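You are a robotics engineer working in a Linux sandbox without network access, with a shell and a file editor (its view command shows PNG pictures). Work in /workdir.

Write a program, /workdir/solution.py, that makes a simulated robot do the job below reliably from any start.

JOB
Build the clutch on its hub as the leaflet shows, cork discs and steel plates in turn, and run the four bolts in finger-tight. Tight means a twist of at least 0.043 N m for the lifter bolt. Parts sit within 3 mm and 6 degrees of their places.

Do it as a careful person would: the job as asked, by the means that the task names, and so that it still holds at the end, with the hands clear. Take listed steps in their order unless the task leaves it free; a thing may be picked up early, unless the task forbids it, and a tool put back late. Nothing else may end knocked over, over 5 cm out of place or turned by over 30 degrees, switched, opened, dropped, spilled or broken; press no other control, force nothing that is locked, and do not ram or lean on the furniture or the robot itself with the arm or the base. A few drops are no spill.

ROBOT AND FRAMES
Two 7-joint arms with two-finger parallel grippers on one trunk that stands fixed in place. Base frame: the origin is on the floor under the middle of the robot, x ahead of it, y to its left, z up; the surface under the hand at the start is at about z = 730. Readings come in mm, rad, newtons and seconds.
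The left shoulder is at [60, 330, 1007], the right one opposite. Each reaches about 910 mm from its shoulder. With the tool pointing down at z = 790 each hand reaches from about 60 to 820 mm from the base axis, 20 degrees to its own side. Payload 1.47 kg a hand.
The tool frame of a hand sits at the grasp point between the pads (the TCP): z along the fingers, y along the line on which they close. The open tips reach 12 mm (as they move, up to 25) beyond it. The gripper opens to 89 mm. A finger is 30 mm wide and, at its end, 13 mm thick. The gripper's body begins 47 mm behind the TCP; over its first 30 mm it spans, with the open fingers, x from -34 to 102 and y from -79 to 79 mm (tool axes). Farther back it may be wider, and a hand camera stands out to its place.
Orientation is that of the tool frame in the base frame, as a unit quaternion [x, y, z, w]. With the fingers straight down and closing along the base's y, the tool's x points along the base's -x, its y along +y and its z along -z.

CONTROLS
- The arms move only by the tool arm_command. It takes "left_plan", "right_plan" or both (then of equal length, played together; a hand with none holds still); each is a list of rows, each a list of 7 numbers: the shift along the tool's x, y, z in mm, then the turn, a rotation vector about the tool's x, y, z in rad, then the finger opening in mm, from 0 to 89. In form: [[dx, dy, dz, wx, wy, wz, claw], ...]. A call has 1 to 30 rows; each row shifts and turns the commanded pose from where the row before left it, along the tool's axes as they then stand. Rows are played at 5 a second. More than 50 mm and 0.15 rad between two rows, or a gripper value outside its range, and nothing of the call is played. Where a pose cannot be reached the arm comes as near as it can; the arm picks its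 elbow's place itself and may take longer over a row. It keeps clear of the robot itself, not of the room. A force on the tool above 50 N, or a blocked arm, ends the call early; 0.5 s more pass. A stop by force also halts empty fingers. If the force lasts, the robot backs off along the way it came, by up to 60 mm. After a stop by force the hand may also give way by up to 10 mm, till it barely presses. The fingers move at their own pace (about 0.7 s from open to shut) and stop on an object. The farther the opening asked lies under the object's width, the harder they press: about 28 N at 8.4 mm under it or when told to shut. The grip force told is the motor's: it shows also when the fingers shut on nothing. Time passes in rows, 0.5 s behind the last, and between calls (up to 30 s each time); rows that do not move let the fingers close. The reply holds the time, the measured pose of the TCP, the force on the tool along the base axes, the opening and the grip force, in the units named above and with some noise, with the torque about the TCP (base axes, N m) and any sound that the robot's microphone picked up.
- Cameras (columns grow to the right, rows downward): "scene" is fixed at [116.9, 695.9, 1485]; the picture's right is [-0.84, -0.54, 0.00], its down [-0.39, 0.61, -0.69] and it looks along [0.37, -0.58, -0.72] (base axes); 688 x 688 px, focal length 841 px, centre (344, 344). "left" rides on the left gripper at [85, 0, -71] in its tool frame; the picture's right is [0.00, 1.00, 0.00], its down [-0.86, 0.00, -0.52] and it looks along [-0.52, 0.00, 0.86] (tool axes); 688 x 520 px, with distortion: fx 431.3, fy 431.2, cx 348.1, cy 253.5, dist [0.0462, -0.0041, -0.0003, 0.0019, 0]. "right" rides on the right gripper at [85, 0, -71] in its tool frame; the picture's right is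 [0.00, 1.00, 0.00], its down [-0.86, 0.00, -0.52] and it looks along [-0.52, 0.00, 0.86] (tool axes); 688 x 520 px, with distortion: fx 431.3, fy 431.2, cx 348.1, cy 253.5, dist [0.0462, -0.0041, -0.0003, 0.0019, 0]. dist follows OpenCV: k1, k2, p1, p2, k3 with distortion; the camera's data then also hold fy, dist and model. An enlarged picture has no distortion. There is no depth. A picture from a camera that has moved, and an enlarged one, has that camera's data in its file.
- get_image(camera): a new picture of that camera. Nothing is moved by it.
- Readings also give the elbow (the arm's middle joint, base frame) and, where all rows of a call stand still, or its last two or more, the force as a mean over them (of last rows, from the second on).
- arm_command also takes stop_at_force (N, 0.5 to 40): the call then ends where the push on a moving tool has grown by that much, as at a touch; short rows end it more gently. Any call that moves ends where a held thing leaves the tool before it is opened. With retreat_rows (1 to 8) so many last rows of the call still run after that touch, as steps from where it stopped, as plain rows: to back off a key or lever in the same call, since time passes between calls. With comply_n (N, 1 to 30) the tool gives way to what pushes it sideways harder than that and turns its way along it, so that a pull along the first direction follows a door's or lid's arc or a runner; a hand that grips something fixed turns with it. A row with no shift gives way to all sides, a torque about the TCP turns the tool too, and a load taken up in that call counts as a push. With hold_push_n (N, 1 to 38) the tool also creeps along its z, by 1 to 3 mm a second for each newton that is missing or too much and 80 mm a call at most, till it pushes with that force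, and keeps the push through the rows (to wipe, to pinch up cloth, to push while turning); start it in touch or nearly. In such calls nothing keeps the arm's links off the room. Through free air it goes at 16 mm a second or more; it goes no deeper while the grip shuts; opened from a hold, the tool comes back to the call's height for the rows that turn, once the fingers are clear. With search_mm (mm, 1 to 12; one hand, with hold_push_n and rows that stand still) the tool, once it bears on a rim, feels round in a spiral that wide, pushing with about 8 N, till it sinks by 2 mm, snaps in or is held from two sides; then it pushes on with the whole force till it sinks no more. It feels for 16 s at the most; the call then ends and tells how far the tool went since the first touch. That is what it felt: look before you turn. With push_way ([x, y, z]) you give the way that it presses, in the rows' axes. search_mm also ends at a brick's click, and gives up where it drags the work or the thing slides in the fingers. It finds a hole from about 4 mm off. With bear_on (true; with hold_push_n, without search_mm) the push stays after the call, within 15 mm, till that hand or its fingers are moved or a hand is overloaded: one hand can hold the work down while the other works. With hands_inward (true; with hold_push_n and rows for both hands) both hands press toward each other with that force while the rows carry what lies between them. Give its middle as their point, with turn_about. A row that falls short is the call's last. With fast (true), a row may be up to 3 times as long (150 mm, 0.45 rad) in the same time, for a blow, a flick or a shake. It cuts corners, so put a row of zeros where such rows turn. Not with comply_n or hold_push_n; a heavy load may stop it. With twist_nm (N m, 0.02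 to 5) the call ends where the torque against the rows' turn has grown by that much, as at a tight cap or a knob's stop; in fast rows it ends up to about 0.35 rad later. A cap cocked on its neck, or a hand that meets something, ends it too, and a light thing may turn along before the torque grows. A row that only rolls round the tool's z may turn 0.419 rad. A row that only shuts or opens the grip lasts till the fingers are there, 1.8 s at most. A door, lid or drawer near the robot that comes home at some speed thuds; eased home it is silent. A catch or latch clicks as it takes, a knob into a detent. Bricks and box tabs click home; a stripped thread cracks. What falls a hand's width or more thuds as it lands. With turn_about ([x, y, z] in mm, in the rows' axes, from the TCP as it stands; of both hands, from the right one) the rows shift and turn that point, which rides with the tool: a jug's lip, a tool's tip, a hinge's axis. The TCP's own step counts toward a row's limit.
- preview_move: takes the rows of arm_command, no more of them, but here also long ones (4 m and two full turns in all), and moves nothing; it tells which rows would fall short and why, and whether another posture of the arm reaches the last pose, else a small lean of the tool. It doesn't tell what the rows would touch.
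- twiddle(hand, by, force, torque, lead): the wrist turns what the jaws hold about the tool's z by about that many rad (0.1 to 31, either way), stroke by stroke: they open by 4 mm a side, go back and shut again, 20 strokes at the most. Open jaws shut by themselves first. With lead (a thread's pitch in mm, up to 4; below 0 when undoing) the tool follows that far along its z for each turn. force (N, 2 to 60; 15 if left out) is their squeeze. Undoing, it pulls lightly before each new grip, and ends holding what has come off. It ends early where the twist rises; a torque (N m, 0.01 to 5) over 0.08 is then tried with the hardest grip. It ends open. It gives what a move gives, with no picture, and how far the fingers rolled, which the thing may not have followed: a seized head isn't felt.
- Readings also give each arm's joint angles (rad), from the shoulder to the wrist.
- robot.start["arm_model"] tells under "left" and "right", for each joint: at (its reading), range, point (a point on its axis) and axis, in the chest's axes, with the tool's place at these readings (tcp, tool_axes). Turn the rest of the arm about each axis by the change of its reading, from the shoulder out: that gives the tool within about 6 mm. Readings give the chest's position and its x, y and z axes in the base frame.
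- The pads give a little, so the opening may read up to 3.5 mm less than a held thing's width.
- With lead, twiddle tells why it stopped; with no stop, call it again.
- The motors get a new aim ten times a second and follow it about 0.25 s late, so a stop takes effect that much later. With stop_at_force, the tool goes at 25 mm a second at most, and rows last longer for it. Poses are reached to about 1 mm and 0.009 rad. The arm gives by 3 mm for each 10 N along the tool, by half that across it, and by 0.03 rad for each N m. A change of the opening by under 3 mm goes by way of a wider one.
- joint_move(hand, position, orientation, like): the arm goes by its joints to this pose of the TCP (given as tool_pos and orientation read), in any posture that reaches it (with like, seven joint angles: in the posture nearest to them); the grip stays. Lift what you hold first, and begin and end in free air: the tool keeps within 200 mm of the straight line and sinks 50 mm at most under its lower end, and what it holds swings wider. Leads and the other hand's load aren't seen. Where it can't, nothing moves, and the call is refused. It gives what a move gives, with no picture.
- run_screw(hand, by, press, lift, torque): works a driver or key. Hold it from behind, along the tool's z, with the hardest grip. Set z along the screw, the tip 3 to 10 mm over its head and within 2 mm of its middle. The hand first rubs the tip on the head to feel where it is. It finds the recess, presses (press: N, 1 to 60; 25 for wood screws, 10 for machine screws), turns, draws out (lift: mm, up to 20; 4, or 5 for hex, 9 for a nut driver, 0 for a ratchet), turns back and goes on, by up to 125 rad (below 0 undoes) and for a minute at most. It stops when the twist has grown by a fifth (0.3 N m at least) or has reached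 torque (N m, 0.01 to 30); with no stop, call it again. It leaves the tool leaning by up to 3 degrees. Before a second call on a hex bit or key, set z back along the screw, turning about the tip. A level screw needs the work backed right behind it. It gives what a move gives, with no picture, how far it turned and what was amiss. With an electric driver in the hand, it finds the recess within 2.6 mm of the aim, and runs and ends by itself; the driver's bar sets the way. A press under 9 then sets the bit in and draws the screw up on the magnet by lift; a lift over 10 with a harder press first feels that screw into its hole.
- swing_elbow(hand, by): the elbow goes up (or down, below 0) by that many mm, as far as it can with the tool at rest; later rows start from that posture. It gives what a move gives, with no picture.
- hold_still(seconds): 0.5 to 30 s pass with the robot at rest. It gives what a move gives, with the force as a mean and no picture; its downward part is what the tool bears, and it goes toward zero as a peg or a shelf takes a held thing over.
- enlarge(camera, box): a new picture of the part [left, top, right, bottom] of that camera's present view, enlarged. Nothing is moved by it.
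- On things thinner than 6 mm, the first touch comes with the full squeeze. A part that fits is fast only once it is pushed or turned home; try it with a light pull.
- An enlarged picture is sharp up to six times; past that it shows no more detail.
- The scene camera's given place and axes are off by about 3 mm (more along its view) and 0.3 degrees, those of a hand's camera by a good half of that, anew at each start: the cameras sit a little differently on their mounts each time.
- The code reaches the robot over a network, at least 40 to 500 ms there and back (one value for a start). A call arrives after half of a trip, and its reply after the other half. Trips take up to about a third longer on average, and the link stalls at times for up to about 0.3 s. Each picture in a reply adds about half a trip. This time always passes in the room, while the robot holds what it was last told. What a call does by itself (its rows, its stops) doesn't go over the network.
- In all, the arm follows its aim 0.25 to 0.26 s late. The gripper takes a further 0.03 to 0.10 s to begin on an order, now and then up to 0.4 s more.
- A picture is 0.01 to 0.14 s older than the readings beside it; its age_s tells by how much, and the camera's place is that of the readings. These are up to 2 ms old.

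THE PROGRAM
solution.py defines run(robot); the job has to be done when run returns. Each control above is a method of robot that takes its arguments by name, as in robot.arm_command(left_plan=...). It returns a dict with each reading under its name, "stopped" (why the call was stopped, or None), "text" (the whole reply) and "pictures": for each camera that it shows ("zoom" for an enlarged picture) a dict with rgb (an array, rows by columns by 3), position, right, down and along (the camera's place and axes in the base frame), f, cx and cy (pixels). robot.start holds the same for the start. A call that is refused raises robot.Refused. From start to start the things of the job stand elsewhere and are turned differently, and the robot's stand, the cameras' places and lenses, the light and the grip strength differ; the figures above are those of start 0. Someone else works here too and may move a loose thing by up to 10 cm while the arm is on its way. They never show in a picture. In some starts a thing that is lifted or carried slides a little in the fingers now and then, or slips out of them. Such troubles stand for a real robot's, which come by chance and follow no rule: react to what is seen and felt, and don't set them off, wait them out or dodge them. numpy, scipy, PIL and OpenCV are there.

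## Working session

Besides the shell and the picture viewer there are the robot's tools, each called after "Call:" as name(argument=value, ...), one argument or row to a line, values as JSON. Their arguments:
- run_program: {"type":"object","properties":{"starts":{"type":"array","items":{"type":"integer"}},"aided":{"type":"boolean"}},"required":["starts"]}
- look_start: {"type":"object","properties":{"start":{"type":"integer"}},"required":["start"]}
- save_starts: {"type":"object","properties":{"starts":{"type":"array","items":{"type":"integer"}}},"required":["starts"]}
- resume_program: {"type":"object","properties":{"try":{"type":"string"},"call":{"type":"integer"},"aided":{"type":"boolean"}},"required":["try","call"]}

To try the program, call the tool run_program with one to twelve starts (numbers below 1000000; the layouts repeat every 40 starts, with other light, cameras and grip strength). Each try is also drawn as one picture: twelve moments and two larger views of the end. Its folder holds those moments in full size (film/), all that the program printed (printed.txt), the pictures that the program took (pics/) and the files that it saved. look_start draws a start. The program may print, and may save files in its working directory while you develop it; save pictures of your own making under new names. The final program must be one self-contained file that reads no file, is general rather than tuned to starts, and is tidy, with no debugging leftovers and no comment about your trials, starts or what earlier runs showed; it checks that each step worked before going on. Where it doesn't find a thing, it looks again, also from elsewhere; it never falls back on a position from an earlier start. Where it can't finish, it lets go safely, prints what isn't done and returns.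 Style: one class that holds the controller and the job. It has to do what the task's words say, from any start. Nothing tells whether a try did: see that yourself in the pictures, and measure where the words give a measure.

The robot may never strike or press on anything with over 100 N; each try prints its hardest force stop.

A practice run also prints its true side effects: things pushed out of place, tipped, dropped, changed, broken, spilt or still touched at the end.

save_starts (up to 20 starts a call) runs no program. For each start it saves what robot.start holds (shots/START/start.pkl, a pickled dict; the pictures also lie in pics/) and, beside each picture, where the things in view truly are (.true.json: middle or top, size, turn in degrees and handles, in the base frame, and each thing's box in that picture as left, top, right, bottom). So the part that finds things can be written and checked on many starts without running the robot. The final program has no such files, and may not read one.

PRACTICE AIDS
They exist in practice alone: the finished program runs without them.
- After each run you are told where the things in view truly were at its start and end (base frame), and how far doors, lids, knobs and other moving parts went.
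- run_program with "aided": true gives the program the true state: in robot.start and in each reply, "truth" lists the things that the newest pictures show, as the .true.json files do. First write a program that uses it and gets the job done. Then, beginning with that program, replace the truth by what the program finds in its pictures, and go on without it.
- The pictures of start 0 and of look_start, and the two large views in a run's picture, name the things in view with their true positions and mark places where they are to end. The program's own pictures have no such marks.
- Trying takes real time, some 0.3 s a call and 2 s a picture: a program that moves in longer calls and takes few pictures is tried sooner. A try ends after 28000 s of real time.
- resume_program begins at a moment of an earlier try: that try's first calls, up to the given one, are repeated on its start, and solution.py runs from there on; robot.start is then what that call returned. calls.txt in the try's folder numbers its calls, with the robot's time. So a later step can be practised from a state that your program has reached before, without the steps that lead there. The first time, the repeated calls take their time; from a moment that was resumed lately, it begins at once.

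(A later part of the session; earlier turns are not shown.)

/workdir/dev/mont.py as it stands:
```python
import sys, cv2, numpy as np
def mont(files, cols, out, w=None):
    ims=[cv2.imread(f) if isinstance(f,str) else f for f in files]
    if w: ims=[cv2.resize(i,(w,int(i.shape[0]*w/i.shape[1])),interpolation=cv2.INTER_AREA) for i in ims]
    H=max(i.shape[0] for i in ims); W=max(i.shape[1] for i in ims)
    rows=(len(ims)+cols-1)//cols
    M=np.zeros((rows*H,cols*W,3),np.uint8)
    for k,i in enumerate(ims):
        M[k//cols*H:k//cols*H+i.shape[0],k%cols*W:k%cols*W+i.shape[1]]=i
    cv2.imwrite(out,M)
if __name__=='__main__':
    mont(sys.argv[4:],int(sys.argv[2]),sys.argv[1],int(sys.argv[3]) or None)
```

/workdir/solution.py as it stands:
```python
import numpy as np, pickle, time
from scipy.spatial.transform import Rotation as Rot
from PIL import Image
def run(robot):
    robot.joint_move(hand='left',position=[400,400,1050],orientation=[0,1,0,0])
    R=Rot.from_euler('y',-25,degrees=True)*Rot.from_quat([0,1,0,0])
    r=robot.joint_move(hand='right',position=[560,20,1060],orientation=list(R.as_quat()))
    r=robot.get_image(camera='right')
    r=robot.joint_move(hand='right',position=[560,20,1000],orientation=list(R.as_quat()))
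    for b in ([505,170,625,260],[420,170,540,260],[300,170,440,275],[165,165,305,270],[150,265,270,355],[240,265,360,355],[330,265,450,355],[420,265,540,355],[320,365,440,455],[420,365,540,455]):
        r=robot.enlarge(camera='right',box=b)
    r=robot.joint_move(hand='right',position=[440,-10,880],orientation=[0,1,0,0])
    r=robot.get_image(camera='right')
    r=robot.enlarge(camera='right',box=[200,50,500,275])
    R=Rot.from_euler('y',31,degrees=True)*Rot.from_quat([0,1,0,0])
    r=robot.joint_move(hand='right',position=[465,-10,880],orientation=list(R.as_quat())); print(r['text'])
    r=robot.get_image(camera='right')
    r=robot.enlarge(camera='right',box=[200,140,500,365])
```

View /workdir/view/m1.png

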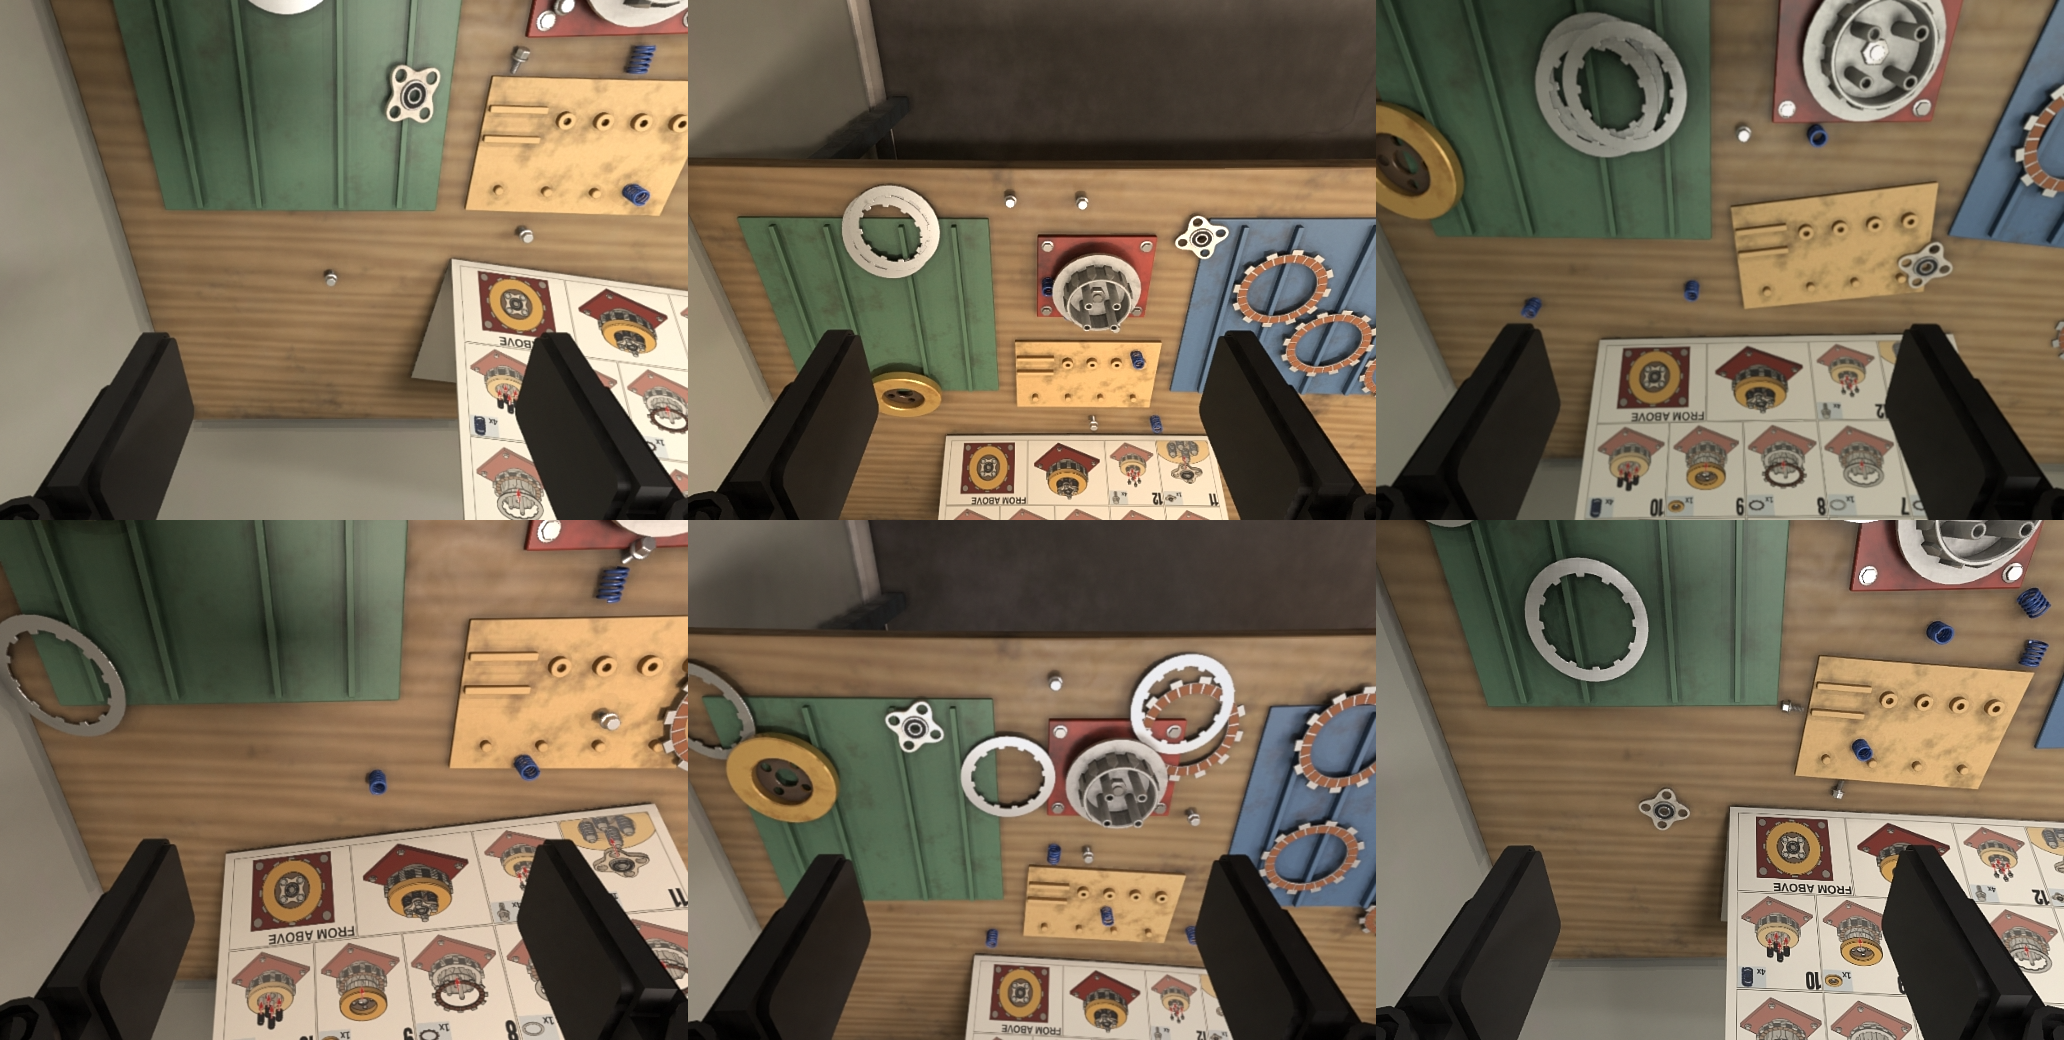

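```bash
cd /workdir && cat > dev/xlib.py <<'E'
import numpy as np, pickle, time, os
from scipy.spatial.transform import Rotation as Rot
np.set_printoptions(precision=2,suppress=True,linewidth=200)
DOWN=Rot.from_quat([0,1,0,0]).as_matrix()
def Rz(a): return Rot.from_euler('z',a,degrees=True).as_matrix()
def Ry(a): return Rot.from_euler('y',a,degrees=True).as_matrix()
def Rx(a): return Rot.from_euler('x',a,degrees=True).as_matrix()
CAM=np.array([85,0,-71.]); ALONG=np.array([-.517,0,.856])
class X:
    def __init__(s,robot):
        s.r=robot; s.st=dict(robot.start); s.log=[]; s.grip={h:s.st[h+'_opening'] for h in('left','right')}
    def call(s,name,tag=None,**k):
        t=time.time(); r=getattr(s.r,name)(**k); 
        s.st.update({a:b for a,b in r.items()})
        s.log.append(dict(name=name,tag=tag,args=k,real=time.time()-t,state={a:b for a,b in s.st.items() if a not in('pictures','arm_model')},pics=r.get('pictures')))
        return r
    def save(s,n='log.pkl'): pickle.dump(s.log,open(n,'wb'))
    def pose(s,h): return np.array(s.st[h+'_tool_pos']),Rot.from_quat(s.st[h+'_orientation']).as_matrix()
    def jm(s,h,p,R,**k): return s.call('joint_move',hand=h,position=[float(x) for x in p],orientation=[float(x) for x in Rot.from_matrix(R).as_quat()],**k)
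    def go(s,h,p=None,R=None,grip=None,step=30,tail=0,**k):
        p0,R0=s.pose(h); p=p0 if p is None else np.array(p,float); R=R0 if R is None else R
        if grip is not None: s.grip[h]=grip
        w=Rot.from_matrix(R0.T@R).as_rotvec(); n=int(max(1,np.ceil(np.linalg.norm(p-p0)/step),np.ceil(np.linalg.norm(w)/.14)))
        rows=[];Rc=R0
        for i in range(n):
            rows.append([*map(float,Rc.T@(p-p0)/n),*map(float,w/n),float(s.grip[h])]); Rc=Rc@Rot.from_rotvec(w/n).as_matrix()
        rows+=[[0,0,0,0,0,0,float(s.grip[h])]]*tail
        for i in range(0,len(rows),30): r=s.call('arm_command',**{h+'_plan':rows[i:i+30]},**k)
        return r
    def rows(s,h,rows,**k): return s.call('arm_command',**{h+'_plan':rows},**k)
    def setgrip(s,h,g): s.grip[h]=g; return s.rows(h,[[0,0,0,0,0,0,g]])
    def aim(s,h,t,dist,yaw,tilt,jm=False):
        R=Rz(yaw)@Ry(tilt)@DOWN; p=np.array(t)-R@(CAM+dist*ALONG)
        if jm: s.jm(h,p,R)
        else: s.go(h,p,R,tail=1)
    def zoom(s,h,t,rad,tag=None):
        p,R=s.pose(h); c=p+R@CAM; al=R@ALONG; ri=R[:,1]; dn=np.cross(al,ri); d=np.array(t)-c; z=d@al
        u=348+431*(d@ri)/z; v=253.5+431*(d@dn)/z; w=431*rad/z
        return s.call('enlarge',tag=tag,camera=h,box=[int(max(0,u-w*4/3)),int(max(0,v-w)),int(min(688,u+w*4/3)),int(min(520,v+w))])
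E
cat > dev/e1.py <<'E'
def run(robot):
    x=X(robot); print(os.getcwd(), os.path.exists('/workdir/dev'))
    x.jm('left',[400,450,1050],DOWN)
    h='right'
    hub=[427,-26,770]
    for yaw,tilt,d in [(0,31,220),(0,0,220),(90,0,220),(-90,0,220),(170,10,220),(0,-25,200),(45,-40,200)]:
        x.aim(h,hub,d,yaw,tilt,True); r=x.call('hold_still',seconds=.5); x.zoom(h,hub,70,'hub')
    for nm,t,rad in [('gold',[418,-262,749],62),('steel',[563,-309,741],62),('spring',[515,-84,741],22),('bolt',[332,49,741],22),('star',[493,38,743],35)]:
        for yaw,tilt in [(0,31),(0,-10),(60,-10)]:
            x.aim(h,t,220 if nm!='bolt' else 200,yaw,tilt,True); r=x.call('hold_still',seconds=.5); x.zoom(h,t,rad,nm)
    x.jm(h,[400,-300,1000],DOWN)
    h='left'
    for yaw,tilt in [(0,31),(0,-10),(-60,-10)]:
        t=[396,196,744]
        x.aim(h,t,200,yaw,tilt,True); r=x.call('hold_still',seconds=.5); x.zoom(h,t,65,'cork')
    x.save()
E
cat dev/xlib.py dev/e1.py > solution.py
```

```text
(no output)
```

Call:
run_program(
  starts=[0],
)

```text
start 0: the program ran to its end; ended at 123 s after 77 calls; force stops 1, the hardest at 67 N; side effects: none; picture: runs/005_start0/film.png
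truly, at the start (base frame, mm): cork clutch disc middle [474.0, 383.0, 744.0], turned 106.0 degrees; steel clutch plate middle [481.0, -411.0, 741.0], turned -176.0 degrees; cork clutch disc middle [396.0, 196.0, 744.0], turned 178.0 degrees; steel clutch plate middle [370.0, -107.0, 738.0], turned -40.0 degrees; cork clutch disc middle [597.0, 355.0, 741.0], turned -44.0 degrees; steel clutch plate middle [563.0, -309.0, 741.0], turned -100.0 degrees; cork clutch disc middle [503.0, 240.0, 744.0], turned -172.0 degrees; gold pressure plate middle [418.0, -262.0, 749.0], turned 74.0 degrees; blue coil spring middle [515.0, -84.0, 741.0], turned -16.0 degrees; blue coil spring middle [641.0, -110.0, 747.0], turned 123.0 degrees; blue coil spring middle [672.0, 117.0, 741.0], turned -106.0 degrees; blue coil spring middle [618.0, 57.0, 747.0], turned -165.0 degrees; star plate middle [493.0, 38.0, 743.0], turned 93.0 degrees; lifter bolt middle [718.0, -96.0, 741.0], turned 109.0 degrees; lifter bolt middle [332.0, 49.0, 741.0], turned 38.0 degrees; lifter bolt middle [709.0, -281.0, 741.0], turned 83.0 degrees
truly, at the end (base frame, mm): cork clutch disc middle [474.0, 383.0, 744.0], turned 106.0 degrees; steel clutch plate middle [481.0, -411.0, 741.0], turned -176.0 degrees; cork clutch disc middle [396.0, 196.0, 744.0], turned 178.0 degrees; steel clutch plate middle [370.0, -107.0, 738.0], turned -40.0 degrees; cork clutch disc middle [597.0, 355.0, 741.0], turned -44.0 degrees; steel clutch plate middle [563.0, -309.0, 741.0], turned -100.0 degrees; cork clutch disc middle [503.0, 240.0, 744.0], turned -172.0 degrees; gold pressure plate middle [418.0, -262.0, 749.0], turned 74.0 degrees; blue coil spring middle [515.0, -84.0, 741.0], turned -16.0 degrees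; blue coil spring middle [641.0, -110.0, 747.0], turned 123.0 degrees; blue coil spring middle [672.0, 117.0, 741.0], turned -106.0 degrees; blue coil spring middle [618.0, 57.0, 747.0], turned -165.0 degrees; star plate middle [493.0, 38.0, 743.0], turned 93.0 degrees; lifter bolt middle [718.0, -96.0, 741.0], turned 109.0 degrees; lifter bolt middle [332.0, 49.0, 741.0], turned 38.0 degrees; lifter bolt middle [709.0, -281.0, 741.0], turned 83.0 degrees
/workdir/runs/005_start0 True
```

```bash
ls /workdir/runs
```

```text
003_start0
004_start0
005_start0
```

```bash
cd /workdir && python3 - <<'E'
import pickle,numpy as np,sys,cv2
sys.path.insert(0,'dev')
from mont import mont
from scipy.spatial.transform import Rotation as Rot
np.set_printoptions(precision=2,suppress=True,linewidth=200)
L=pickle.load(open('runs/005_start0/log.pkl','rb'))
ims={}
for i,l in enumerate(L):
    st=l['state']
    if l['name']=='joint_move':
        h=l['args']['hand']; p=np.array(st[h+'_tool_pos']);R=Rot.from_quat(st[h+'_orientation'])
        print(i+1,'jm',round(l['real'],2),st['t'],st['stopped'],np.array(l['args']['position']),p-l['args']['position'],(R*Rot.from_quat(l['args']['orientation']).inv()).as_rotvec()*1000,np.array(st[h+'_joint angles']))
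    if l['name']=='enlarge':
        h=l['args']['camera'];c=l['pics']['zoom']; p=np.array(st[h+'_tool_pos']);R=Rot.from_quat(st[h+'_orientation']).as_matrix()
        print('      cam',round(l['real'],2),R.T@(c['position']-p),R.T@c['along']*1000,R.T@c['right']*1000)
        ims.setdefault(l['tag'],[]).append(c['rgb'][...,::-1])
mont(ims['hub'][1:],3,'view/m1.png')
mont(ims['gold']+ims['steel']+ims['cork'],3,'view/m2.png')
mont(ims['spring']+ims['bolt']+ims['star'],3,'view/m3.png')
E
```

```text
1 jm 1.16 1.6 None [ 400.  450. 1050.] [0.1 0.7 0.2] [-6. -4. -4.] [ 0.83 -0.71 -0.85  2.16 -0.51  1.5  -2.99]
2 jm 1.5 3.3 None [462.79 -26.   885.37] [ 0.51  1.2  -1.17] [0.53 1.81 1.93] [ 0.23  0.62  0.39  1.48  0.07  1.54 -2.56]
      cam 1.37 [ 85.32  -1.87 -72.42] [-516.96   -1.14  856.01] [  -0.14 1000.      1.35]
5 jm 1.24 6.2 None [398.26 -26.   887.32] [-0.26  1.1  -0.32] [ 0. -4.  0.] [ 0.43  0.05  0.3   2.23 -0.02  0.86 -2.39]
      cam 1.23 [ 85.26  -1.2  -72.47] [-517.89    0.3   855.44] [   2.2 1000.     0.9]
8 jm 3.78 13.3 None [427.   -54.74 887.32] [1.2  0.64 0.58] [ 2.83 -0.    0.  ] [ 0.72  0.07 -0.07  2.21  0.01  0.87  2.21]
      cam 1.1 [ 86.1    1.7  -71.74] [-515.68    0.    856.76] [   0.1 1000.     0.1]
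11 jm 2.79 18.6 None [427.     2.74 887.32] [ 0.6   0.76 -1.22] [ 0.   -2.83  2.83] [ 0.35  0.19  0.41  2.07 -0.1   0.9  -0.76]
      cam 0.99 [ 83.3  -0.9 -72.2] [-517.9    -0.72  855.4 ] [   0.1  1000.      0.83]
14 jm 1.6 22.6 None [434.81 -27.38 890.53] [-0.31  0.68 -0.03] [ 0.66 -2.48  3.67] [ 0.47  0.07  0.26  2.23 -0.23  0.75  1.06]
      cam 1.48 [ 85.23   0.82 -72.23] [-517.15   -0.06  855.86] [  -1.82 1000.     -1.21]
17 jm 2.35 27.6 None [367.98 -26.   853.04] [ 0.42 -0.4   0.76] [ 0.   -1.22  0.  ] [ 0.84 -0.06  0.01  2.55 -0.78  0.47 -1.62]
      cam 1.13 [ 84.83  -0.2  -72.36] [-515.8     0.08  856.67] [   0.9  1000.      0.39]
20 jm 2.55 32.9 None [371.49 -81.51 834.93] [-0.09 -0.39 -0.63] [2.12 2.76 4.13] [-0.49 -0.44  1.34  2.73  2.19  0.37  1.23]
      cam 1.46 [ 83.9   -0.32 -72.06] [-516.47    1.22  856.32] [   0.89 1000.     -0.98]
23 jm 1.88 36.9 None [ 453.79 -262.    864.37] [-0.39  0.7  -0.27] [-1.39 -4.51  2.46] [-1.94 -1.5   1.38  1.8   1.09  2.16  2.38]
      cam 1.22 [ 85.51  -1.65 -72.36] [-518.38   -2.19  855.19] [  -0.95 1000.01    2.07]
26 jm 1.79 40.4 None [ 369.32 -262.    859.55] [ 0.28 -0.6   0.25] [3.81 2.27 2.34] [-0.72 -0.83  1.04  2.81  0.93  0.87  2.7 ]
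      cam 1.09 [ 86.     0.21 -71.6 ] [-516.7    -0.29  856.14] [  -0.7  1000.     -0.16]
29 jm 1.39 43.4 None [ 393.66 -304.15  859.55] [-0.16 -1.25 -0.65] [ 0.97  4.02 -0.09] [-0.18 -0.35  0.2   2.74  0.35  0.68  1.83]
      cam 1.25 [ 84.29  -0.05 -72.4 ] [-517.17    0.67  855.92] [ -0.46 999.97  -1.09]
32 jm 1.42 46.2 stopped (right hand): the arm was blocked; the commanded pose is now the measured one [ 598.79 -309.    856.37] [-124.89  -16.3    -0.67] [ 637.95 -502.42  300.58] [ 0.03  0.16 -0.25  2.21  0.56  1.11  2.11]
      cam 1.02 [ 85.69  -0.15 -71.4 ] [-517.82    0.71  855.55] [  0.19 999.99  -0.69]
35 jm 2.04 49.9 None [ 514.32 -309.    851.55] [ 0.08 -0.1  -0.55] [ 0.17 -1.72 -1.99] [ 1.53  0.44 -1.49  2.38  0.73  0.66  2.67]
      cam 1.13 [ 83.63  -0.58 -72.29] [-517.58    2.98  855.69] [   1.11 1000.     -2.86]
38 jm 1.42 53.0 None [ 538.66 -351.15  851.55] [ 0.64 -1.25 -0.95] [-4.42  0.7   3.9 ] [ 0.59  0.2  -0.7   2.23  0.43  0.74  1.68]
      cam 0.94 [ 84.89   0.25 -73.3 ] [-517.59    3.05  855.57] [   3.5  1000.02   -1.48]
41 jm 3.35 59.7 None [550.79 -84.   856.37] [0.11 0.4  0.03] [2.46 3.73 1.39] [-0.04  0.97  0.74  1.12 -0.3   1.71 -2.52]
      cam 1.06 [ 86.42  -1.42 -71.23] [-516.87    0.97  856.07] [   1.22 1000.     -0.4 ]
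44 jm 1.53 63.0 None [466.32 -84.   851.55] [-0.52  0.5   1.05] [ 4.16  0.28 -1.64] [ 0.16  0.11  0.41  2.33 -0.25  0.58 -2.38]
      cam 1.08 [ 84.14  -0.02 -71.79] [-518.84   -0.65  854.89] [   0.43 1000.01    1.  ]
47 jm 3.7 70.3 None [ 490.66 -126.15  851.55] [-1.76 -0.05  0.45] [ 1.24 -0.43 -0.42] [ 0.93  0.12 -0.52  2.31  0.3   0.6   2.28]
      cam 1.05 [ 85.8   -2.1  -72.63] [-517.77    3.34  855.46] [   3.15 1000.06   -2.03]
50 jm 3.87 77.5 None [367.83  49.   836.36] [-0.53 -0.2  -1.06] [-2.46 -6.44 -1.39] [ 0.33  0.57  0.47  1.74  0.13  1.28 -2.41]
      cam 0.8 [ 85.62   0.19 -72.96] [-517.68    0.17  855.63] [  -1.47 1000.01   -1.05]
53 jm 0.99 80.3 None [296.48  49.   836.48] [ 0.02  0.2  -0.18] [-1.82 -1.72 -2.17] [ 0.84  0.09  0.22  2.38 -0.3   0.62 -1.84]
      cam 0.99 [ 86.08   0.59 -72.83] [-519.42   -0.3   854.5 ] [   0.5  1000.      0.71]
56 jm 3.02 86.9 None [314.24  18.24 836.48] [-0.04  0.26 -0.18] [-1.28 -4.39  1.91] [-0.64 -0.62  1.58  2.44  1.    0.76  2.31]
      cam 0.88 [ 85.22  -1.07 -71.25] [-515.91    1.36  856.65] [  1.34 999.93  -0.89]
59 jm 3.41 94.3 None [528.79  38.   858.37] [ 0.71 -0.8   0.13] [ 3.32  5.66 -3.  ] [-2.61 -1.43  2.33  0.06  1.11  2.14 -2.55]
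      cam 0.94 [ 86.75  -1.07 -71.58] [-518.56    1.06  855.05] [  -0.24 1000.     -1.39]
62 jm 2.41 99.5 None [444.32  38.   853.55] [-0.92  0.5  -0.15] [ 0.17  4.26 -1.99] [ 0.01  0.4   0.84  2.05 -0.61  0.79 -1.92]
      cam 0.92 [ 84.66   1.2  -72.89] [-515.11   -1.69  857.08] [   0.23 1000.01    2.22]
65 jm 2.59 104.4 stopped (right hand): the force on the tool passed its limit at 67 N (the readings are from after the stop); the commanded pose is now the measured one [468.66  -4.15 853.55] [ -4.96   6.05 -37.25] [-221.11 -183.63 2081.31] [ 0.73  0.34 -0.04  2.09  0.01  0.64  0.69]
      cam 1.49 [ 86.45   0.43 -70.56] [-519.65   -0.06  854.45] [ -3.85 999.95  -2.26]
68 jm 2.25 109.0 None [ 400. -300. 1000.] [ 0.8  0.6 -1.2] [ 0. -6.  0.] [-1.58 -1.4   0.92  2.28  0.99  1.92  2.26]
69 jm 1.85 112.0 None [431.83 196.   839.36] [ 0.57 -0.1   0.94] [ 0.   -2.58  0.  ] [-0.73  0.7   1.15  1.97 -0.39  1.42 -2.49]
      cam 1.08 [ 84.79  -2.1  -67.46] [-516.34   -0.2   856.39] [   0.24 1000.      0.38]
72 jm 1.77 115.1 None [360.48 196.   839.48] [-0.08 -0.5   1.12] [1.99 0.28 0.17] [-1.39  1.24  1.86  2.73 -1.36  1.35 -1.76]
      cam 1.22 [ 85.23   0.4  -70.14] [-519.42   -1.5   854.5 ] [  -1.55 1000.      0.98]
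75 jm 4.26 122.0 None [378.24 226.76 839.48] [ 0.96 -1.06  0.22] [ 1.81  4.51 -2.57] [-2.06  0.46  2.22  2.79 -0.44  0.57  2.65]
      cam 1.08 [ 85.74  -1.69 -69.26] [-516.87    1.77  856.09] [  1.21 999.94  -1.38]
```

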